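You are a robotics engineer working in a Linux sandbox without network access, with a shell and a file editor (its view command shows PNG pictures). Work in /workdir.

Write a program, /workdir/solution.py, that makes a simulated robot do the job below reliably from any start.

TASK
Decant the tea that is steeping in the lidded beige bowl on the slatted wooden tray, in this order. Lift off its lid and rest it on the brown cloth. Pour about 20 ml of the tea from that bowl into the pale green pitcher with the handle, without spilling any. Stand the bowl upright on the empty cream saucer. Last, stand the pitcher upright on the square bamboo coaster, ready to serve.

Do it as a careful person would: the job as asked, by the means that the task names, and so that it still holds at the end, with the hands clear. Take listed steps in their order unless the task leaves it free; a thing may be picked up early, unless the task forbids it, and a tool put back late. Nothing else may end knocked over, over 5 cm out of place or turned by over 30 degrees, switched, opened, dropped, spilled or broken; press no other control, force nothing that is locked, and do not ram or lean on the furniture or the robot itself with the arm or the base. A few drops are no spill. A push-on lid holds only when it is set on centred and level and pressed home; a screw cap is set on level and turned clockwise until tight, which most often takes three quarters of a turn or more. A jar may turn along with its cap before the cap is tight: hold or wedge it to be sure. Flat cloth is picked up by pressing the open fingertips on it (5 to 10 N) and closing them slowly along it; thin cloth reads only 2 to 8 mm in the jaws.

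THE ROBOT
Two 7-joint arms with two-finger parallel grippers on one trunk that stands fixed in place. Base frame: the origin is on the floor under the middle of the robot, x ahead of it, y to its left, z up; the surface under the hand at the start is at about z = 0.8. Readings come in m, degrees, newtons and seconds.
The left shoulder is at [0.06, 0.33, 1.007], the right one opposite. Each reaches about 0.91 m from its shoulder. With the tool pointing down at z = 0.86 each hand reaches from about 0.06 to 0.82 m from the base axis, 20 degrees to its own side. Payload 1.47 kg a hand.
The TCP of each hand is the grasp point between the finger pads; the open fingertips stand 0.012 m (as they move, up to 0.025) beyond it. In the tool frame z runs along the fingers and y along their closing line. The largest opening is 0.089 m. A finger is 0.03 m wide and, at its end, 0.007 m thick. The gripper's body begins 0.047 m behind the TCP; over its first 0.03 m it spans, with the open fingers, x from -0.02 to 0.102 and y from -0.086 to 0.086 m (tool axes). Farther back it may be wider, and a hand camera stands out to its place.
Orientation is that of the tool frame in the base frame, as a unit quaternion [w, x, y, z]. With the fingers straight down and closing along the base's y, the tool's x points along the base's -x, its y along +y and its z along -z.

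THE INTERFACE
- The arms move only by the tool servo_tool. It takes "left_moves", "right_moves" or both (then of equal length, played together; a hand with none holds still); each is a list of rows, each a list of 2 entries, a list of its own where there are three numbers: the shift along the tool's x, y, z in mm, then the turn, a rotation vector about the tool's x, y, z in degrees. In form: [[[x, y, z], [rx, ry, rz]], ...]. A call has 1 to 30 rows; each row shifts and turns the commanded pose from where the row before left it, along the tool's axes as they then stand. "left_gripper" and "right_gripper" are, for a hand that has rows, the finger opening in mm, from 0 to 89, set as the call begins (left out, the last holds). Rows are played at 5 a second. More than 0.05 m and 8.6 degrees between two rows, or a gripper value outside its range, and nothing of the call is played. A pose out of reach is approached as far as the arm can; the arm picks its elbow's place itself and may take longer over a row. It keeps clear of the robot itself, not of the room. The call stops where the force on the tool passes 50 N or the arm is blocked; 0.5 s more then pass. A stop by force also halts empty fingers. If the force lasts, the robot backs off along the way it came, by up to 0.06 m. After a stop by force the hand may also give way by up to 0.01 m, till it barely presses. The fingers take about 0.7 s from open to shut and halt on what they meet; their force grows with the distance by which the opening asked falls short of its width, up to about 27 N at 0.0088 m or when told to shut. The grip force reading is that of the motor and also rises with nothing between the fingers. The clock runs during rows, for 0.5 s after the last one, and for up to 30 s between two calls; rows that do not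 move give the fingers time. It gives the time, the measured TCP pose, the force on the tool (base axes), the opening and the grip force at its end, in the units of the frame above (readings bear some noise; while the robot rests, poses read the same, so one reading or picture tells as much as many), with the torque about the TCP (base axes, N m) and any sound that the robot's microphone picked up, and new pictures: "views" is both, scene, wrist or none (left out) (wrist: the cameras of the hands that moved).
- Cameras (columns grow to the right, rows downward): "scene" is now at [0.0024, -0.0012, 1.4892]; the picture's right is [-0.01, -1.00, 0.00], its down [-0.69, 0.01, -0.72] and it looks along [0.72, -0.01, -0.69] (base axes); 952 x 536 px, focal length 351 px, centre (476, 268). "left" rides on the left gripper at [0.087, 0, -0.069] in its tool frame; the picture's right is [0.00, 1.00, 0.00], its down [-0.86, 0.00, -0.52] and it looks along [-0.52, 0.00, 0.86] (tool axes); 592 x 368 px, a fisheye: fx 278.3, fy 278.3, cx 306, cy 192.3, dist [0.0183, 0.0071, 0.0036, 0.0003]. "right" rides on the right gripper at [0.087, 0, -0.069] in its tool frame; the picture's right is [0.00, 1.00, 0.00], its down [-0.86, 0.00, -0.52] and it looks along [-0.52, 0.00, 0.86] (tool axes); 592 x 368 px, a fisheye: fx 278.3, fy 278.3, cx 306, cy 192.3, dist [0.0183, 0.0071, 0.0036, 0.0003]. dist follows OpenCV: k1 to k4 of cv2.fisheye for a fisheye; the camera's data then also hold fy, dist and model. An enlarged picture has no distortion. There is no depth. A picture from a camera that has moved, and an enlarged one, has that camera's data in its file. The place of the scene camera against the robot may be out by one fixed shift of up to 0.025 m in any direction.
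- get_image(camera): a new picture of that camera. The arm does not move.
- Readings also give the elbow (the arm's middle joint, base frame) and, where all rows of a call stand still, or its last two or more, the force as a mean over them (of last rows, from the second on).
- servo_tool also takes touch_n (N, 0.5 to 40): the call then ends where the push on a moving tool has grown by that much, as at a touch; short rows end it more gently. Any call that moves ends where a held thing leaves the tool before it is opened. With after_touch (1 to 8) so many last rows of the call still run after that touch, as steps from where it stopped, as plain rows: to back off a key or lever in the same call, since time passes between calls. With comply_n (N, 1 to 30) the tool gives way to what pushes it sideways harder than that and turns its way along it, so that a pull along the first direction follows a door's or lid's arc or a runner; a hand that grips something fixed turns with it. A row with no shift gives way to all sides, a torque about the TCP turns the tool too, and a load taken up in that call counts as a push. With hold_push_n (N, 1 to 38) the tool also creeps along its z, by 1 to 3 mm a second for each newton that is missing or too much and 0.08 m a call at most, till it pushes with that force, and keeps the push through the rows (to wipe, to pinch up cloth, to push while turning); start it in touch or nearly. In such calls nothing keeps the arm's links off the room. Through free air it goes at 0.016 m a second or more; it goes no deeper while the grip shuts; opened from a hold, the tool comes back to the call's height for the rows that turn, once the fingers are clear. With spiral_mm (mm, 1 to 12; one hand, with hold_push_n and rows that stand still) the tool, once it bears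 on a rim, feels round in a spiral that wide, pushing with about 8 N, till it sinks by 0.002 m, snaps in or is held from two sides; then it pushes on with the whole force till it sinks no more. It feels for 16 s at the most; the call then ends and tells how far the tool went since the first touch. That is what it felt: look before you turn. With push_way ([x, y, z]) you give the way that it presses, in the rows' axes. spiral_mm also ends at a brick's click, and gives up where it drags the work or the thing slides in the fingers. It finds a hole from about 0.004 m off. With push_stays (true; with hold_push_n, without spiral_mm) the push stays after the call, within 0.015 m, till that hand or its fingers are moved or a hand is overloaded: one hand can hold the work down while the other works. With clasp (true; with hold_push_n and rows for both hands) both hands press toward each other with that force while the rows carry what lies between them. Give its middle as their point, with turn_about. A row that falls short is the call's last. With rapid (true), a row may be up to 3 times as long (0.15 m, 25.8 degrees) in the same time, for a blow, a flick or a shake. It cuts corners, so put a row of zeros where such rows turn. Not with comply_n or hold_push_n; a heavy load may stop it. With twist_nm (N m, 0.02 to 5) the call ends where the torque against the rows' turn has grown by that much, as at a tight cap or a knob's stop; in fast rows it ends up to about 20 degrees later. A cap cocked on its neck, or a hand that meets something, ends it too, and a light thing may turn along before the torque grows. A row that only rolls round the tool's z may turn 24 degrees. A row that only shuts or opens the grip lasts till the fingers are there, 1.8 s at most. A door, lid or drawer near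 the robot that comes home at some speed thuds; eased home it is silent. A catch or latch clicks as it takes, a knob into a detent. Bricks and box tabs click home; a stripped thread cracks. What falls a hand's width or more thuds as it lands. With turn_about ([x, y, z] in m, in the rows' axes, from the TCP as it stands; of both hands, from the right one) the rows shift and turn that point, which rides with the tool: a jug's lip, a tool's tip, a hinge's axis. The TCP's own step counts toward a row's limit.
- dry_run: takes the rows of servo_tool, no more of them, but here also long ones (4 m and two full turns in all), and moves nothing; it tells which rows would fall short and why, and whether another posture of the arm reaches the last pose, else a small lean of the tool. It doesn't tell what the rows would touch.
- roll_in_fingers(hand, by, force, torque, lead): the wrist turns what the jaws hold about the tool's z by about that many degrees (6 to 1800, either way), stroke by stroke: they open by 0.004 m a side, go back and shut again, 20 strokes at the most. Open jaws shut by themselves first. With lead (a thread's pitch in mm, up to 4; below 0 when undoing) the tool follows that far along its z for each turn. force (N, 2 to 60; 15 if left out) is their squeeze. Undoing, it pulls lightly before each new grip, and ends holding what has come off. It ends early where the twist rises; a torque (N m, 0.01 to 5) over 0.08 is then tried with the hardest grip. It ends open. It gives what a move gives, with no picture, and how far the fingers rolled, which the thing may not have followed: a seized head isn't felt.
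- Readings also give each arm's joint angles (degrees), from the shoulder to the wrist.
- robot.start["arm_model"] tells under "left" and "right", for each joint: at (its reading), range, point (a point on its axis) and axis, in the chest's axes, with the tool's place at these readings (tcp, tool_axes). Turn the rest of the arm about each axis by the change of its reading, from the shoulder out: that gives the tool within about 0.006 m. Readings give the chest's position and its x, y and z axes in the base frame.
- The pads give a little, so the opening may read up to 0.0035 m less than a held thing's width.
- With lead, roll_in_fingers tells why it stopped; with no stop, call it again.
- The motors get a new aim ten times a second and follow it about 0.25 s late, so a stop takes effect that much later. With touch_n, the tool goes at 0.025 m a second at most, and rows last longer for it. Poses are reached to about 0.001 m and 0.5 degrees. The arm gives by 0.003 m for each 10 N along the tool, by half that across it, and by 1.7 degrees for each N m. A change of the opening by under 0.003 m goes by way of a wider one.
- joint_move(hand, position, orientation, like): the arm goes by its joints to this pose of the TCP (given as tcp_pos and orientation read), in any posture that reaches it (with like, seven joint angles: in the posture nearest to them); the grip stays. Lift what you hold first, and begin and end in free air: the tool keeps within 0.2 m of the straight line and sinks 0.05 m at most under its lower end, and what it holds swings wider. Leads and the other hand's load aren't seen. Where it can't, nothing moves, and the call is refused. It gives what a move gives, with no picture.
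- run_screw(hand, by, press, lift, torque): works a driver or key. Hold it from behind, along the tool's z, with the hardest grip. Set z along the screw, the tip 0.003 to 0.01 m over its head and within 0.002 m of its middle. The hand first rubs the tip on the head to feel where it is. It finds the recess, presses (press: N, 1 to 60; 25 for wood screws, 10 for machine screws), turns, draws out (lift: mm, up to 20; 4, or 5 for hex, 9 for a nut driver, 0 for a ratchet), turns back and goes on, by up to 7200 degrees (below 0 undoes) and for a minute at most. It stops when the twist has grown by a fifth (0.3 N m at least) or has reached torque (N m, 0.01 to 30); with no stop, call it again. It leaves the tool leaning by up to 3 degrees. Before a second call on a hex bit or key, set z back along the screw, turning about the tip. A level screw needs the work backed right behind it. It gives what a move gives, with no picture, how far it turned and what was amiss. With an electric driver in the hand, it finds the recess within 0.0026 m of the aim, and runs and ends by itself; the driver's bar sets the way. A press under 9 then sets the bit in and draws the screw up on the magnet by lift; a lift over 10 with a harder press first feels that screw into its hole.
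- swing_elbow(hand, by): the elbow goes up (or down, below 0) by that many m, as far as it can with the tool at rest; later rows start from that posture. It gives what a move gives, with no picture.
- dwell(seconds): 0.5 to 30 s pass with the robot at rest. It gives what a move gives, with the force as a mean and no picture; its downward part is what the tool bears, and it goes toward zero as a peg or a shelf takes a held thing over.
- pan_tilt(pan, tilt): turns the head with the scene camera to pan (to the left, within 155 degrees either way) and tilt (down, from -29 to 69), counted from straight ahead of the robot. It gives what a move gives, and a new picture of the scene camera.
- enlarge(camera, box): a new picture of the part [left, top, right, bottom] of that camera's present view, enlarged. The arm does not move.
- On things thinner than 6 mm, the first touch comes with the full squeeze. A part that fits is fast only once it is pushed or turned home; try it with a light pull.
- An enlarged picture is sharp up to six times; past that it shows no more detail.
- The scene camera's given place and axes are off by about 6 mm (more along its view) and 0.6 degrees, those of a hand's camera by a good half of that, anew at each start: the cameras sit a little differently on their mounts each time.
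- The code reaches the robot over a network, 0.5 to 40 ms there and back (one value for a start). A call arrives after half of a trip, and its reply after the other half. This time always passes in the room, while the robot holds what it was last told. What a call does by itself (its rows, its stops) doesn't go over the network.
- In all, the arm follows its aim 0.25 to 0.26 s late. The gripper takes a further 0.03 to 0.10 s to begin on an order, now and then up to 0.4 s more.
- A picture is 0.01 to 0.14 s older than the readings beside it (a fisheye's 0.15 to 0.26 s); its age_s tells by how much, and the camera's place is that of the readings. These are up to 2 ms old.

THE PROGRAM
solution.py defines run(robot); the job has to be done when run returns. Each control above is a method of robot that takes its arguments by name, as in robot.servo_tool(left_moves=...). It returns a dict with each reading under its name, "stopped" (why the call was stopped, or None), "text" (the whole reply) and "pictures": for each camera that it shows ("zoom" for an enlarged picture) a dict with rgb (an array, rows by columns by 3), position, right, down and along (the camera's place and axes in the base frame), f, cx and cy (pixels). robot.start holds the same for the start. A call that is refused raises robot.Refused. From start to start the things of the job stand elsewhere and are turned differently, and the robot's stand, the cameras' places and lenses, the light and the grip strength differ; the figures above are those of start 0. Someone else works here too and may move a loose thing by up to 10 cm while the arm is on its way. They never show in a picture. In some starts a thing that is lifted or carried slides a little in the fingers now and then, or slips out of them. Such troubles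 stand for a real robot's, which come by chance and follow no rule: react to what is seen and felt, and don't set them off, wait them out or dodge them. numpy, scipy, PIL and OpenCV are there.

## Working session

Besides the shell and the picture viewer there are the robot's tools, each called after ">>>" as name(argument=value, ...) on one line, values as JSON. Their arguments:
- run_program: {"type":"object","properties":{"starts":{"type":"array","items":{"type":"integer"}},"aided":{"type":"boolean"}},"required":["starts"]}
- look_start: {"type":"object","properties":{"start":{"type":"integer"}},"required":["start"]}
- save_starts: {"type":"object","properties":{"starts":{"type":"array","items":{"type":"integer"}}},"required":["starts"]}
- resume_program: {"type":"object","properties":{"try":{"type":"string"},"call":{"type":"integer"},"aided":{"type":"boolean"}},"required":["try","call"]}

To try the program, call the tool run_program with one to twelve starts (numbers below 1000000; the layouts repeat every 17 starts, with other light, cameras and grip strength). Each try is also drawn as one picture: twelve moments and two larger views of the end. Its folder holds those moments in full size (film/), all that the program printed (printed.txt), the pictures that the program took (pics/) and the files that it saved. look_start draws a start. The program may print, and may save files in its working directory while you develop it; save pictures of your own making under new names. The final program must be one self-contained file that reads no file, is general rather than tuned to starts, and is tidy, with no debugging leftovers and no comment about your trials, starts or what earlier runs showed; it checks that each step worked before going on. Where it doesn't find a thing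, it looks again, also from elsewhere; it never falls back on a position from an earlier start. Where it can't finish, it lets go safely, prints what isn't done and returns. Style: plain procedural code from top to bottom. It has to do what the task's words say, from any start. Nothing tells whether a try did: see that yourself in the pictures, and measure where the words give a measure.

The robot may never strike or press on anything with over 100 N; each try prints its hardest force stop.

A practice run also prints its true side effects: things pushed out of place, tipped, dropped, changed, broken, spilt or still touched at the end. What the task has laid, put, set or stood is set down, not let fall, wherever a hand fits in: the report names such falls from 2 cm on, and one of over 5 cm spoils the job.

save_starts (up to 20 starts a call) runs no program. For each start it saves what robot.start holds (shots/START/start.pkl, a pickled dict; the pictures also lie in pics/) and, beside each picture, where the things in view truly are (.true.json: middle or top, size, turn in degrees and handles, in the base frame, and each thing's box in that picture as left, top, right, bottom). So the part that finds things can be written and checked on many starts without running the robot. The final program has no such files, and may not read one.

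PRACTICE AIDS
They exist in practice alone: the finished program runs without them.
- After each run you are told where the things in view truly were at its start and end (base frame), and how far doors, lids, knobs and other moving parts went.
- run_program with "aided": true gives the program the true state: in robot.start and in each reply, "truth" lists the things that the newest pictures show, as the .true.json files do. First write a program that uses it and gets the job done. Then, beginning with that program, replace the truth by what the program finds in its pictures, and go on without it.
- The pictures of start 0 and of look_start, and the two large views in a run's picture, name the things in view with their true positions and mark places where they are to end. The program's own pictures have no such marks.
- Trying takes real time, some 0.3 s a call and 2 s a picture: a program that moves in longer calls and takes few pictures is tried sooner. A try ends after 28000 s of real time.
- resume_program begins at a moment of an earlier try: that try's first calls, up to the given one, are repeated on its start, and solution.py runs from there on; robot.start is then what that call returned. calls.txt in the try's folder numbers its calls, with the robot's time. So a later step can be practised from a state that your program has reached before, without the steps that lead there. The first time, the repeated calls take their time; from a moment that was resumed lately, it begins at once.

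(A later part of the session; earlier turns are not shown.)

>>> run_program(starts=[4,0,2,8,3,10,6], aided=true)

```text
start 4: the program ran to its end; ended at 313 s after 186 calls; force stops 0; side effects: saucer was pushed out of place; picture: runs/061_start4/film.png
truly, at the start (base frame, m): gaiwan lid middle [0.674, -0.227, 0.909], turned -90.0 degrees; tea cloth middle [0.563, 0.232, 0.803]; gaiwan bowl middle [0.674, -0.227, 0.878], turned -90.0 degrees; tea pitcher middle [0.291, 0.133, 0.837], turned -107.0 degrees; gaiwan saucer middle [0.756, -0.203, 0.857], turned -90.0 degrees; bamboo coaster middle [0.426, -0.178, 0.804], turned 30.0 degrees; tea cup middle [0.61, -0.055, 0.866], turned -90.0 degrees
truly, at the end (base frame, m): gaiwan lid middle [0.563, 0.234, 0.816], turned -53.0 degrees; tea cloth middle [0.563, 0.232, 0.803]; gaiwan bowl middle [0.768, -0.156, 0.884], turned -106.0 degrees; tea pitcher middle [0.291, 0.133, 0.837], turned -107.0 degrees; gaiwan saucer middle [0.774, -0.144, 0.857], turned -92.0 degrees; bamboo coaster middle [0.426, -0.178, 0.804], turned 30.0 degrees; fifth tassel lock middle [0.568, -0.241, 0.857], turned to -1.3 degrees (shut -80.0, open 80.0); fourth tassel lock middle [0.568, -0.237, 0.858], turned to -1.4 degrees (shut -80.0, open 80.0); third tassel lock middle [0.568, -0.232, 0.858], turned to -1.4 degrees (shut -80.0, open 80.0); second tassel lock middle [0.569, -0.228, 0.858], turned to -1.3 degrees (shut -80.0, open 80.0); first tassel lock middle [0.569, -0.223, 0.857], turned to -1.3 degrees (shut -80.0, open 80.0); tassel middle [0.595, -0.239, 0.858], turned to 0.9 degrees (shut -70.0, open 70.0); fifth tassel lock tip middle [0.537, -0.241, 0.841], turned to -0.2 degrees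 (shut -80.0, open 80.0); fourth tassel lock tip middle [0.538, -0.234, 0.842], turned to -0.2 degrees (shut -80.0, open 80.0); tea scale tare button middle [0.502, 0.465, 0.819], slid to -0.0 (shut 0.0, open 0.002); third tassel lock tip middle [0.536, -0.226, 0.842], turned to 0.9 degrees (shut -80.0, open 80.0)
truly, parts that move: tea scale tare button slides from 0 (shut) to 2 (open) mm: -0 at the start, -0 to -0 on the way, -0 at the end; fifth tassel lock turns from -80 (shut) to 80 (open) degrees: -0.1 at the start, -1.3 to -0.1 on the way, -1.3 at the end; fourth tassel lock turns from -80 (shut) to 80 (open) degrees: -0.1 at the start, -1.4 to -0.1 on the way, -1.4 at the end; third tassel lock turns from -80 (shut) to 80 (open) degrees: -0.1 at the start, -1.4 to -0.1 on the way, -1.4 at the end; second tassel lock turns from -80 (shut) to 80 (open) degrees: -0.1 at the start, -1.3 to -0.1 on the way, -1.3 at the end; tassel turns from -70 (shut) to 70 (open) degrees: 0 at the start, 0 to 0.9 on the way, 0.9 at the end; first tassel lock turns from -80 (shut) to 80 (open) degrees: -0.1 at the start, -1.3 to -0.1 on the way, -1.3 at the end; fifth tassel lock tip turns from -80 (shut) to 80 (open) degrees: 0 at the start, -0.2 to 0 on the way, -0.2 at the end
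78 SLID bowl [9.0, 0.0, 8.0] [-1.0, 1.0, 5.0] 7
79 SINK 1 76.7
122 SLID bowl [0.0, 1.0, 6.0] [5.0, 0.0, 6.0] 2
125 Poured 20 ml.
128 STOP stand_bowl stopped in row 14 (right hand): the held thing left the tool; the commanded pose is now the measured one
128 SLID bowl [5.0, 0.0, 5.0] [10.0, 0.0, 7.0] 0
131 SLID bowl [10.0, 0.0, 7.0] [5.0, 0.0, 7.0] 2
154 MOVED bowl [0.753, -0.206, 0.884] [0.745, -0.218, 0.885] 11
157 stand_bowl: the bowl does not stand upright
182 STOP stand_bowl/lift_bowl/take/set_fingers stopped in row 2 (right hand): the held thing left the tool; the commanded pose is now the measured one
182 MOVED bowl [0.745, -0.218, 0.885] [0.758, -0.195, 0.882] 0
182 MOVED saucer [0.755, -0.203, 0.857] [0.763, -0.19, 0.857] 0
186 MOVED saucer [0.763, -0.19, 0.857] [0.762, -0.186, 0.857] 0
190 stand_bowl: the bowl is not in the fingers
215 MOVED bowl [0.752, -0.203, 0.885] [0.763, -0.184, 0.882] 1
215 MOVED saucer [0.762, -0.186, 0.857] [0.768, -0.174, 0.857] 1
216 STOP stand_bowl/lift_bowl stopped in row 4 (right hand): the held thing left the tool; the commanded pose is now the measured one
216 MOVED saucer [0.768, -0.174, 0.857] [0.768, -0.17, 0.857] 0
219 SLID bowl [19.0, 0.0, 32.0] [-22.0, 0.0, 41.0] 23
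223 stand_bowl: the bowl is not in the fingers
248 MOVED saucer [0.768, -0.17, 0.857] [0.765, -0.168, 0.857] 0
250 MOVED bowl [0.76, -0.187, 0.885] [0.766, -0.164, 0.883] 2
250 MOVED saucer [0.765, -0.168, 0.857] [0.771, -0.154, 0.858] 2
251 STOP stand_bowl/lift_bowl stopped in row 4 (right hand): the held thing left the tool; the commanded pose is now the measured one
251 MOVED saucer [0.771, -0.154, 0.858] [0.771, -0.15, 0.857] 0
254 SLID bowl [17.0, -2.0, 35.0] [-22.0, -1.0, 47.0] 11
258 stand_bowl: the bowl is not in the fingers
278 stand_bowl: the bowl has been moved
304 MOVED bowl [0.766, -0.162, 0.884] [0.768, -0.156, 0.884] 6
304 MOVED saucer [0.771, -0.15, 0.857] [0.774, -0.144, 0.857] 0
304 stand_bowl: the fingers met something on their way to the bowl
313 Not done: bowl on the saucer, pitcher on the coaster.

start 0: the program ran to its end; ended at 191 s after 106 calls; force stops 0; side effects: none; picture: runs/061_start0/film.png
truly, at the start (base frame, m): gaiwan lid middle [0.674, -0.177, 0.909], turned -90.0 degrees; tea cloth middle [0.563, 0.282, 0.803]; gaiwan bowl middle [0.674, -0.177, 0.878], turned -90.0 degrees; tea pitcher middle [0.37, -0.004, 0.837], turned 112.0 degrees; gaiwan saucer middle [0.756, -0.153, 0.857], turned -90.0 degrees; bamboo coaster middle [0.407, -0.232, 0.804], turned 33.0 degrees; tea cup middle [0.61, -0.005, 0.866], turned -90.0 degrees; third tassel lock tip middle [0.536, -0.176, 0.842], turned to 0.1 degrees (shut -80.0, open 80.0); second tassel lock tip middle [0.537, -0.169, 0.843], turned to 0.1 degrees (shut -80.0, open 80.0); fourth tassel lock tip middle [0.538, -0.184, 0.842], turned to 0.0 degrees (shut -80.0, open 80.0); fifth tassel lock tip middle [0.538, -0.191, 0.84], turned to 0.0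 degrees (shut -80.0, open 80.0); first tassel lock tip middle [0.535, -0.161, 0.841], turned to 1.1 degrees (shut -80.0, open 80.0); fourth tassel lock middle [0.568, -0.187, 0.858], turned to -0.1 degrees (shut -80.0, open 80.0); third tassel lock middle [0.568, -0.182, 0.858], turned to -0.1 degrees (shut -80.0, open 80.0); fifth tassel lock middle [0.568, -0.191, 0.857], turned to -0.1 degrees (shut -80.0, open 80.0); second tassel lock middle [0.569, -0.178, 0.858], turned to -0.1 degrees (shut -80.0, open 80.0)
truly, at the end (base frame, m): gaiwan lid middle [0.564, 0.286, 0.816], turned -53.0 degrees; tea cloth middle [0.563, 0.282, 0.803]; gaiwan bowl middle [0.759, -0.152, 0.882], turned -98.0 degrees; tea pitcher middle [0.405, -0.217, 0.841], turned 104.0 degrees; gaiwan saucer middle [0.757, -0.153, 0.857], turned -91.0 degrees; bamboo coaster middle [0.407, -0.232, 0.804], turned 33.0 degrees; fifth tassel lock middle [0.568, -0.191, 0.857], turned to -0.6 degrees (shut -80.0, open 80.0); fourth tassel lock middle [0.568, -0.187, 0.858], turned to -0.6 degrees (shut -80.0, open 80.0); third tassel lock middle [0.568, -0.182, 0.858], turned to -0.6 degrees (shut -80.0, open 80.0); tea scale tare button middle [0.502, 0.515, 0.819], slid to -0.0 (shut 0.0, open 0.002); second tassel lock middle [0.569, -0.178, 0.858], turned to -0.6 degrees (shut -80.0, open 80.0); tassel middle [0.595, -0.189, 0.858], turned to 0.3 degrees (shut -70.0, open 70.0); first tassel lock middle [0.569, -0.173, 0.857], turned to -0.5 degrees (shut -80.0, open 80.0); fifth tassel lock tip middle [0.538, -0.191, 0.841], turned to -0.0 degrees (shut -80.0, open 80.0); fourth tassel lock tip middle [0.538, -0.184, 0.842], turned to -0.1 degrees (shut -80.0, open 80.0); tea spoon middle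 [0.56, 0.43, 0.807], turned -4.0 degrees
truly, parts that move: third tassel lock tip turns from -80 (shut) to 80 (open) degrees: 0.1 at the start, 0.1 to 0.3 on the way, 0.3 at the end; second tassel lock tip turns from -80 (shut) to 80 (open) degrees: 0.1 at the start, 0.1 to 0.3 on the way, 0.3 at the end; fourth tassel lock tip turns from -80 (shut) to 80 (open) degrees: 0 at the start, -0.1 to 0 on the way, -0.1 at the end; fifth tassel lock tip turns from -80 (shut) to 80 (open) degrees: 0 at the start, 0 to 0 on the way, -0 at the end; first tassel lock tip turns from -80 (shut) to 80 (open) degrees: 1.1 at the start, 1.1 to 1.4 on the way, 1.4 at the end; fourth tassel lock turns from -80 (shut) to 80 (open) degrees: -0.1 at the start, -0.6 to -0.1 on the way, -0.6 at the end; third tassel lock turns from -80 (shut) to 80 (open) degrees: -0.1 at the start, -0.6 to -0.1 on the way, -0.6 at the end; fifth tassel lock turns from -80 (shut) to 80 (open) degrees: -0.1 at the start, -0.6 to -0.1 on the way, -0.6 at the end
86 SLID bowl [10.0, 0.0, 9.0] [-1.0, 0.0, 10.0] 11
87 SINK 2 77.0
116 Poured 22 ml.
133 SLID bowl [-1.0, 0.0, 9.0] [2.0, 0.0, 10.0] 11
191 The tea is decanted and ready to serve.

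start 2: the program ran to its end; ended at 194 s after 108 calls; force stops 0; side effects: none; picture: runs/061_start2/film.png
truly, at the start (base frame, m): gaiwan lid middle [0.674, -0.177, 0.909], turned -90.0 degrees; tea cloth middle [0.563, 0.282, 0.803]; gaiwan bowl middle [0.674, -0.177, 0.878], turned -90.0 degrees; tea pitcher middle [0.258, 0.004, 0.837], turned 138.0 degrees; gaiwan saucer middle [0.756, -0.153, 0.857], turned -90.0 degrees; bamboo coaster middle [0.442, -0.126, 0.804], turned 131.0 degrees; third tassel lock tip middle [0.536, -0.176, 0.842], turned to 0.1 degrees (shut -80.0, open 80.0); second tassel lock tip middle [0.537, -0.169, 0.843], turned to 0.1 degrees (shut -80.0, open 80.0); first tassel lock tip middle [0.535, -0.161, 0.841], turned to 1.1 degrees (shut -80.0, open 80.0); fourth tassel lock tip middle [0.538, -0.184, 0.842], turned to 0.0 degrees (shut -80.0, open 80.0); fifth tassel lock tip middle [0.538, -0.191, 0.84], turned to 0.0 degrees (shut -80.0, open 80.0); third tassel lock middle [0.568, -0.182, 0.858], turned to -0.1 degrees (shut -80.0, open 80.0); fourth tassel lock middle [0.568, -0.187, 0.858], turned to -0.1 degrees (shut -80.0, open 80.0); second tassel lock middle [0.569, -0.178, 0.858], turned to -0.1 degrees (shut -80.0, open 80.0); fifth tassel lock middle [0.568, -0.191, 0.857], turned to -0.1 degrees (shut -80.0, open 80.0); first tassel lock middle [0.569, -0.173, 0.857], turned to -0.1 degrees (shut -80.0, open 80.0)
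truly, at the end (base frame, m): gaiwan lid middle [0.562, 0.285, 0.816], turned -53.0 degrees; tea cloth middle [0.563, 0.282, 0.803]; gaiwan bowl middle [0.754, -0.154, 0.882], turned -94.0 degrees; tea pitcher middle [0.431, -0.113, 0.841], turned 129.0 degrees; gaiwan saucer middle [0.755, -0.152, 0.857], turned -89.0 degrees; bamboo coaster middle [0.442, -0.126, 0.804], turned 131.0 degrees; fifth tassel lock middle [0.568, -0.191, 0.857], turned to -0.4 degrees (shut -80.0, open 80.0); fourth tassel lock middle [0.568, -0.187, 0.858], turned to -0.5 degrees (shut -80.0, open 80.0); third tassel lock middle [0.568, -0.182, 0.858], turned to -0.4 degrees (shut -80.0, open 80.0); tea scale tare button middle [0.502, 0.515, 0.819], slid to -0.0 (shut 0.0, open 0.002); second tassel lock middle [0.569, -0.178, 0.858], turned to -0.4 degrees (shut -80.0, open 80.0); tassel middle [0.595, -0.189, 0.858], turned to 0.2 degrees (shut -70.0, open 70.0); first tassel lock middle [0.569, -0.173, 0.857], turned to -0.4 degrees (shut -80.0, open 80.0); fifth tassel lock tip middle [0.538, -0.191, 0.841], turned to -0.0 degrees (shut -80.0, open 80.0); fourth tassel lock tip middle [0.538, -0.184, 0.842], turned to -0.1 degrees (shut -80.0, open 80.0); tea spoon middle [0.56, 0.43, 0.807], turned -4.0 degrees
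truly, parts that move: third tassel lock tip turns from -80 (shut) to 80 (open) degrees: 0.1 at the start, 0.1 to 0.3 on the way, 0.3 at the end; second tassel lock tip turns from -80 (shut) to 80 (open) degrees: 0.1 at the start, 0.1 to 0.3 on the way, 0.3 at the end; first tassel lock tip turns from -80 (shut) to 80 (open) degrees: 1.1 at the start, 1.1 to 1.4 on the way, 1.4 at the end; fourth tassel lock tip turns from -80 (shut) to 80 (open) degrees: 0 at the start, -0.1 to 0 on the way, -0.1 at the end; fifth tassel lock tip turns from -80 (shut) to 80 (open) degrees: 0 at the start, 0 to 0 on the way, -0 at the end; third tassel lock turns from -80 (shut) to 80 (open) degrees: -0.1 at the start, -0.4 to -0.1 on the way, -0.4 at the end; fourth tassel lock turns from -80 (shut) to 80 (open) degrees: -0.1 at the start, -0.5 to -0.1 on the way, -0.5 at the end; second tassel lock turns from -80 (shut) to 80 (open) degrees: -0.1 at the start, -0.4 to -0.1 on the way, -0.4 at the end
94 SLID bowl [9.0, 0.0, 10.0] [3.0, 5.0, 7.0] 31
96 SLID bowl [3.0, 5.0, 7.0] [5.0, 2.0, 8.0] 34
96 SINK 3 74.39999999999999
118 Poured 22 ml.
139 MOVED bowl [0.753, -0.157, 0.884] [0.755, -0.154, 0.883] 0
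194 The tea is decanted and ready to serve.

start 8: the program ran to its end; ended at 197 s after 110 calls; force stops 0; side effects: none; picture: runs/061_start8/film.png
truly, at the start (base frame, m): gaiwan lid middle [0.724, -0.227, 0.909], turned -90.0 degrees; tea cloth middle [0.613, 0.232, 0.803]; gaiwan bowl middle [0.724, -0.227, 0.878], turned -90.0 degrees; tea pitcher middle [0.34, -0.031, 0.837], turned 138.0 degrees; gaiwan saucer middle [0.806, -0.203, 0.857], turned -90.0 degrees; bamboo coaster middle [0.438, -0.292, 0.804], turned 92.0 degrees; third tassel lock tip middle [0.586, -0.226, 0.842], turned to 0.1 degrees (shut -80.0, open 80.0); fifth tassel lock tip middle [0.588, -0.241, 0.84], turned to 0.0 degrees (shut -80.0, open 80.0); fourth tassel lock tip middle [0.588, -0.234, 0.842], turned to 0.0 degrees (shut -80.0, open 80.0); second tassel lock tip middle [0.587, -0.219, 0.843], turned to 0.1 degrees (shut -80.0, open 80.0); first tassel lock tip middle [0.585, -0.211, 0.841], turned to 1.1 degrees (shut -80.0, open 80.0); fourth tassel lock middle [0.618, -0.237, 0.858], turned to -0.1 degrees (shut -80.0, open 80.0); fifth tassel lock middle [0.618, -0.241, 0.857], turned to -0.1 degrees (shut -80.0, open 80.0); third tassel lock middle [0.618, -0.232, 0.858], turned to -0.1 degrees (shut -80.0, open 80.0); first tassel lock middle [0.619, -0.223, 0.857], turned to -0.1 degrees (shut -80.0, open 80.0); tassel middle [0.645, -0.239, 0.858], turned to 0.0 degrees (shut -70.0, open 70.0)
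truly, at the end (base frame, m): gaiwan lid middle [0.614, 0.233, 0.816], turned -53.0 degrees; tea cloth middle [0.613, 0.232, 0.803]; gaiwan bowl middle [0.805, -0.204, 0.882], turned -102.0 degrees; tea pitcher middle [0.442, -0.277, 0.841], turned 79.0 degrees; gaiwan saucer middle [0.805, -0.201, 0.857], turned -88.0 degrees; bamboo coaster middle [0.438, -0.292, 0.804], turned 92.0 degrees; fifth tassel lock middle [0.618, -0.241, 0.857], turned to -0.6 degrees (shut -80.0, open 80.0); fourth tassel lock middle [0.618, -0.237, 0.858], turned to -0.6 degrees (shut -80.0, open 80.0); third tassel lock middle [0.618, -0.232, 0.858], turned to -0.6 degrees (shut -80.0, open 80.0); tea scale tare button middle [0.552, 0.465, 0.819], slid to -0.0 (shut 0.0, open 0.002); second tassel lock middle [0.619, -0.228, 0.858], turned to -0.6 degrees (shut -80.0, open 80.0); fifth tassel lock tip middle [0.588, -0.241, 0.841], turned to -0.0 degrees (shut -80.0, open 80.0); fourth tassel lock tip middle [0.588, -0.234, 0.842], turned to -0.1 degrees (shut -80.0, open 80.0); first tassel lock middle [0.619, -0.223, 0.857], turned to -0.5 degrees (shut -80.0, open 80.0); third tassel lock tip middle [0.586, -0.226, 0.842], turned to 0.3 degrees (shut -80.0, open 80.0); tassel middle [0.645, -0.239, 0.858], turned to 0.3 degrees (shut -70.0, open 70.0)
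truly, parts that move: third tassel lock tip turns from -80 (shut) to 80 (open) degrees: 0.1 at the start, 0.1 to 0.3 on the way, 0.3 at the end; fifth tassel lock tip turns from -80 (shut) to 80 (open) degrees: 0 at the start, 0 to 0 on the way, -0 at the end; fourth tassel lock tip turns from -80 (shut) to 80 (open) degrees: 0 at the start, -0.1 to 0 on the way, -0.1 at the end; second tassel lock tip turns from -80 (shut) to 80 (open) degrees: 0.1 at the start, 0.1 to 0.3 on the way, 0.3 at the end; first tassel lock tip turns from -80 (shut) to 80 (open) degrees: 1.1 at the start, 1.1 to 1.5 on the way, 1.5 at the end; fourth tassel lock turns from -80 (shut) to 80 (open) degrees: -0.1 at the start, -0.6 to -0.1 on the way, -0.6 at the end; fifth tassel lock turns from -80 (shut) to 80 (open) degrees: -0.1 at the start, -0.6 to -0.1 on the way, -0.6 at the end; third tassel lock turns from -80 (shut) to 80 (open) degrees: -0.1 at the start, -0.6 to -0.1 on the way, -0.6 at the end
98 SLID bowl [9.0, 0.0, 9.0] [3.0, 5.0, 5.0] 40
99 SLID bowl [3.0, 5.0, 5.0] [4.0, 3.0, 7.0] 43
99 SINK 4 74.89999999999999
118 Poured 21 ml.
140 MOVED bowl [0.803, -0.207, 0.886] [0.805, -0.204, 0.885] 9
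197 The tea is decanted and ready to serve.

start 3: the program ran to its end; ended at 243 s after 146 calls; force stops 0; side effects: none; picture: runs/061_start3/film.png
truly, at the start (base frame, m): gaiwan lid middle [0.674, -0.177, 0.909], turned -90.0 degrees; tea cloth middle [0.563, 0.282, 0.803]; gaiwan bowl middle [0.674, -0.177, 0.878], turned -90.0 degrees; tea pitcher middle [0.404, 0.03, 0.837], turned -91.0 degrees; gaiwan saucer middle [0.756, -0.153, 0.857], turned -90.0 degrees; bamboo coaster middle [0.469, -0.311, 0.804], turned -2.0 degrees; tea cup middle [0.61, -0.005, 0.866], turned -90.0 degrees; third tassel lock tip middle [0.536, -0.176, 0.842], turned to 0.1 degrees (shut -80.0, open 80.0); second tassel lock tip middle [0.537, -0.169, 0.843], turned to 0.1 degrees (shut -80.0, open 80.0); fourth tassel lock tip middle [0.538, -0.184, 0.842], turned to 0.0 degrees (shut -80.0, open 80.0); fifth tassel lock tip middle [0.538, -0.191, 0.84], turned to 0.0 degrees (shut -80.0, open 80.0); first tassel lock tip middle [0.535, -0.161, 0.841], turned to 1.1 degrees (shut -80.0, open 80.0); third tassel lock middle [0.568, -0.182, 0.858], turned to -0.1 degrees (shut -80.0, open 80.0); fifth tassel lock middle [0.568, -0.191, 0.857], turned to -0.1 degrees (shut -80.0, open 80.0); second tassel lock middle [0.569, -0.178, 0.858], turned to -0.1 degrees (shut -80.0, open 80.0); first tassel lock middle [0.569, -0.173, 0.857], turned to -0.1 degrees (shut -80.0, open 80.0)
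truly, at the end (base frame, m): gaiwan lid middle [0.562, 0.285, 0.816], turned -52.0 degrees; tea cloth middle [0.563, 0.282, 0.803]; gaiwan bowl middle [0.751, -0.154, 0.882], turned -93.0 degrees; tea pitcher middle [0.47, -0.324, 0.841], turned -88.0 degrees; gaiwan saucer middle [0.754, -0.152, 0.857], turned -88.0 degrees; bamboo coaster middle [0.469, -0.311, 0.804], turned -2.0 degrees; fifth tassel lock middle [0.568, -0.191, 0.857], turned to -0.3 degrees (shut -80.0, open 80.0); fourth tassel lock middle [0.568, -0.187, 0.858], turned to -0.4 degrees (shut -80.0, open 80.0); third tassel lock middle [0.568, -0.182, 0.858], turned to -0.3 degrees (shut -80.0, open 80.0); tea scale tare button middle [0.502, 0.515, 0.819], slid to -0.0 (shut 0.0, open 0.002); second tassel lock middle [0.569, -0.178, 0.858], turned to -0.3 degrees (shut -80.0, open 80.0); tassel middle [0.595, -0.189, 0.858], turned to 0.2 degrees (shut -70.0, open 70.0); first tassel lock middle [0.569, -0.173, 0.857], turned to -0.3 degrees (shut -80.0, open 80.0); fifth tassel lock tip middle [0.538, -0.191, 0.841], turned to -0.0 degrees (shut -80.0, open 80.0); fourth tassel lock tip middle [0.538, -0.184, 0.842], turned to -0.1 degrees (shut -80.0, open 80.0); tea spoon middle [0.56, 0.43, 0.807], turned -4.0 degrees
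truly, parts that move: third tassel lock tip turns from -80 (shut) to 80 (open) degrees: 0.1 at the start, 0.1 to 0.3 on the way, 0.3 at the end; second tassel lock tip turns from -80 (shut) to 80 (open) degrees: 0.1 at the start, 0.1 to 0.3 on the way, 0.3 at the end; fourth tassel lock tip turns from -80 (shut) to 80 (open) degrees: 0 at the start, -0.1 to 0 on the way, -0.1 at the end; fifth tassel lock tip turns from -80 (shut) to 80 (open) degrees: 0 at the start, 0 to 0 on the way, -0 at the end; first tassel lock tip turns from -80 (shut) to 80 (open) degrees: 1.1 at the start, 1.1 to 1.4 on the way, 1.4 at the end; third tassel lock turns from -80 (shut) to 80 (open) degrees: -0.1 at the start, -0.3 to -0.1 on the way, -0.3 at the end; fifth tassel lock turns from -80 (shut) to 80 (open) degrees: -0.1 at the start, -0.3 to -0.1 on the way, -0.3 at the end; second tassel lock turns from -80 (shut) to 80 (open) degrees: -0.1 at the start, -0.3 to -0.1 on the way, -0.3 at the end
42 SLID lid [-19.0, 1.0, 28.0] [-18.0, 1.0, 25.0] 5
98 SLID bowl [9.0, 0.0, 10.0] [3.0, 5.0, 8.0] 43
99 SINK 5 74.89999999999999
168 Poured 20 ml.
243 The tea is decanted and ready to serve.

start 10: the program ran to its end; ended at 189 s after 108 calls; force stops 0; side effects: none; picture: runs/061_start10/film.png
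truly, at the start (base frame, m): gaiwan lid middle [0.674, -0.227, 0.909], turned -90.0 degrees; tea cloth middle [0.563, 0.232, 0.803]; gaiwan bowl middle [0.674, -0.227, 0.878], turned -90.0 degrees; tea pitcher middle [0.392, 0.028, 0.837], turned -98.0 degrees; gaiwan saucer middle [0.756, -0.203, 0.857], turned -90.0 degrees; bamboo coaster middle [0.472, -0.278, 0.804], turned 43.0 degrees; first tassel lock tip middle [0.535, -0.211, 0.841], turned to 1.1 degrees (shut -80.0, open 80.0); second tassel lock tip middle [0.537, -0.219, 0.843], turned to 0.1 degrees (shut -80.0, open 80.0); third tassel lock tip middle [0.536, -0.226, 0.842], turned to 0.1 degrees (shut -80.0, open 80.0); fourth tassel lock tip middle [0.538, -0.234, 0.842], turned to 0.0 degrees (shut -80.0, open 80.0); fifth tassel lock tip middle [0.538, -0.241, 0.84], turned to 0.0 degrees (shut -80.0, open 80.0); third tassel lock middle [0.568, -0.232, 0.858], turned to -0.1 degrees (shut -80.0, open 80.0); first tassel lock middle [0.569, -0.223, 0.857], turned to -0.1 degrees (shut -80.0, open 80.0); fifth tassel lock middle [0.568, -0.241, 0.857], turned to -0.1 degrees (shut -80.0, open 80.0); tassel middle [0.595, -0.239, 0.858], turned to 0.0 degrees (shut -70.0, open 70.0); first charm coin middle [0.613, -0.245, 0.852], turned to -0.0 degrees (shut -25.0, open 25.0)
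truly, at the end (base frame, m): gaiwan lid middle [0.562, 0.233, 0.816], turned -51.0 degrees; tea cloth middle [0.563, 0.232, 0.803]; gaiwan bowl middle [0.756, -0.204, 0.882], turned -97.0 degrees; tea pitcher middle [0.475, -0.293, 0.841], turned -82.0 degrees; gaiwan saucer middle [0.756, -0.203, 0.857], turned -90.0 degrees; bamboo coaster middle [0.472, -0.278, 0.804], turned 43.0 degrees; fifth tassel lock middle [0.568, -0.241, 0.857], turned to -0.5 degrees (shut -80.0, open 80.0); fourth tassel lock middle [0.568, -0.237, 0.858], turned to -0.6 degrees (shut -80.0, open 80.0); third tassel lock middle [0.568, -0.232, 0.858], turned to -0.5 degrees (shut -80.0, open 80.0); second tassel lock middle [0.569, -0.228, 0.858], turned to -0.5 degrees (shut -80.0, open 80.0); tassel middle [0.595, -0.239, 0.858], turned to 0.3 degrees (shut -70.0, open 70.0); first tassel lock middle [0.569, -0.223, 0.857], turned to -0.5 degrees (shut -80.0, open 80.0); fifth tassel lock tip middle [0.538, -0.241, 0.841], turned to -0.0 degrees (shut -80.0, open 80.0); tea scale tare button middle [0.502, 0.465, 0.819], slid to -0.0 (shut 0.0, open 0.002); fourth tassel lock tip middle [0.538, -0.234, 0.842], turned to -0.0 degrees (shut -80.0, open 80.0); third tassel lock tip middle [0.536, -0.226, 0.842], turned to 0.3 degrees (shut -80.0, open 80.0)
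truly, parts that move: first tassel lock tip turns from -80 (shut) to 80 (open) degrees: 1.1 at the start, 1.1 to 1.4 on the way, 1.4 at the end; second tassel lock tip turns from -80 (shut) to 80 (open) degrees: 0.1 at the start, 0.1 to 0.2 on the way, 0.2 at the end; third tassel lock tip turns from -80 (shut) to 80 (open) degrees: 0.1 at the start, 0.1 to 0.3 on the way, 0.3 at the end; fourth tassel lock tip turns from -80 (shut) to 80 (open) degrees: 0 at the start, 0 to 0 on the way, -0 at the end; fifth tassel lock tip turns from -80 (shut) to 80 (open) degrees: 0 at the start, 0 to 0 on the way, -0 at the end; third tassel lock turns from -80 (shut) to 80 (open) degrees: -0.1 at the start, -0.5 to -0.1 on the way, -0.5 at the end; first tassel lock turns from -80 (shut) to 80 (open) degrees: -0.1 at the start, -0.5 to -0.1 on the way, -0.5 at the end; fifth tassel lock turns from -80 (shut) to 80 (open) degrees: -0.1 at the start, -0.5 to -0.1 on the way, -0.5 at the end
114 SLID bowl [9.0, 0.0, 8.0] [0.0, -1.0, 7.0] 14
115 SINK 7 76.6
115 Poured 20 ml.
189 The tea is decanted and ready to serve.

start 6: the program ran to its end; ended at 273 s after 162 calls; force stops 0; side effects: spilled 1 ml, and the words allow no drop; picture: runs/061_start6/film.png
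truly, at the start (base frame, m): gaiwan lid middle [0.675, -0.076, 0.909], turned -90.0 degrees; tea cloth middle [0.563, 0.382, 0.803]; gaiwan bowl middle [0.674, -0.076, 0.878], turned -90.0 degrees; tea pitcher middle [0.267, -0.052, 0.837], turned -176.0 degrees; gaiwan saucer middle [0.78, -0.053, 0.857], turned -6.0 degrees; bamboo coaster middle [0.272, -0.198, 0.804], turned -57.0 degrees; third tassel lock tip middle [0.536, -0.076, 0.842], turned to 0.1 degrees (shut -80.0, open 80.0); fifth tassel lock tip middle [0.538, -0.091, 0.84], turned to 0.0 degrees (shut -80.0, open 80.0); fourth tassel lock tip middle [0.539, -0.083, 0.842], turned to 0.0 degrees (shut -80.0, open 80.0); second tassel lock tip middle [0.537, -0.069, 0.843], turned to 0.1 degrees (shut -80.0, open 80.0); fourth tassel lock middle [0.568, -0.087, 0.858], turned to -0.1 degrees (shut -80.0, open 80.0); fifth tassel lock middle [0.568, -0.091, 0.857], turned to -0.1 degrees (shut -80.0, open 80.0); first tassel lock tip middle [0.535, -0.061, 0.841], turned to 1.1 degrees (shut -80.0, open 80.0); third tassel lock middle [0.568, -0.082, 0.858], turned to -0.1 degrees (shut -80.0, open 80.0); first tassel lock middle [0.569, -0.073, 0.857], turned to -0.1 degrees (shut -80.0, open 80.0); tassel middle [0.595, -0.089, 0.858], turned to 0.0 degrees (shut -70.0, open 70.0)
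truly, at the end (base frame, m): gaiwan lid middle [0.561, 0.382, 0.816], turned -82.0 degrees; tea cloth middle [0.563, 0.383, 0.803]; gaiwan bowl middle [0.777, -0.057, 0.882], turned -100.0 degrees; tea pitcher middle [0.264, -0.187, 0.841], turned 127.0 degrees; gaiwan saucer middle [0.779, -0.052, 0.857], turned -4.0 degrees; bamboo coaster middle [0.272, -0.198, 0.804], turned -58.0 degrees; yellow paper sheet middle [0.585, -0.42, 0.8]; burgundy satin cord middle [0.592, -0.428, 0.802]
truly, parts that move: third tassel lock tip turns from -80 (shut) to 80 (open) degrees: 0.1 at the start, 0.1 to 0.4 on the way, 0.4 at the end; fifth tassel lock tip turns from -80 (shut) to 80 (open) degrees: 0 at the start, -0.1 to 0 on the way, -0.1 at the end; fourth tassel lock tip turns from -80 (shut) to 80 (open) degrees: 0 at the start, -0.1 to 0 on the way, -0.1 at the end; second tassel lock tip turns from -80 (shut) to 80 (open) degrees: 0.1 at the start, 0.1 to 0.4 on the way, 0.4 at the end; fourth tassel lock turns from -80 (shut) to 80 (open) degrees: -0.1 at the start, -0.6 to -0.1 on the way, -0.6 at the end; fifth tassel lock turns from -80 (shut) to 80 (open) degrees: -0.1 at the start, -0.5 to -0.1 on the way, -0.5 at the end; first tassel lock tip turns from -80 (shut) to 80 (open) degrees: 1.1 at the start, 1.1 to 1.6 on the way, 1.6 at the end; third tassel lock turns from -80 (shut) to 80 (open) degrees: -0.1 at the start, -0.6 to -0.1 on the way, -0.6 at the end
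124 SLID bowl [8.0, 0.0, 9.0] [2.0, 4.0, 7.0] 44
126 SLID bowl [2.0, 4.0, 7.0] [4.0, 2.0, 8.0] 47
126 SINK 5 74.0
196 Poured 21 ml.
273 The tea is decanted and ready to serve.
```

```bash
cd /workdir; wc -l src/*.py; cat dev/build.sh; ls runs | tail -20
```

```text
   65 src/a_head.py
   62 src/b_geom.py
  276 src/c_pics.py
  355 src/d_arm.py
  290 src/e_steps.py
 1048 total
#!/bin/bash
cd /workdir; cat src/a_head.py src/b_geom.py src/c_pics.py src/d_arm.py src/e_steps.py > dev/prog.py
if [ "$1" = log ]; then sed 's/^    if scores.max() < least_score:/    _D["score"] = scores.max()\n&/' dev/prog.py | cat - dev/wrap.py > solution.py; elif [ "$1" = final ]; then cp dev/prog.py solution.py; fi
055_start210
055_start46
055_start55
055_start56
055_start61
055_start62
055_start67
055_start68
056_start210
057_start210
058_start210
059_start210
060_start46
061_start0
061_start10
061_start2
061_start3
061_start4
061_start6
061_start8
```

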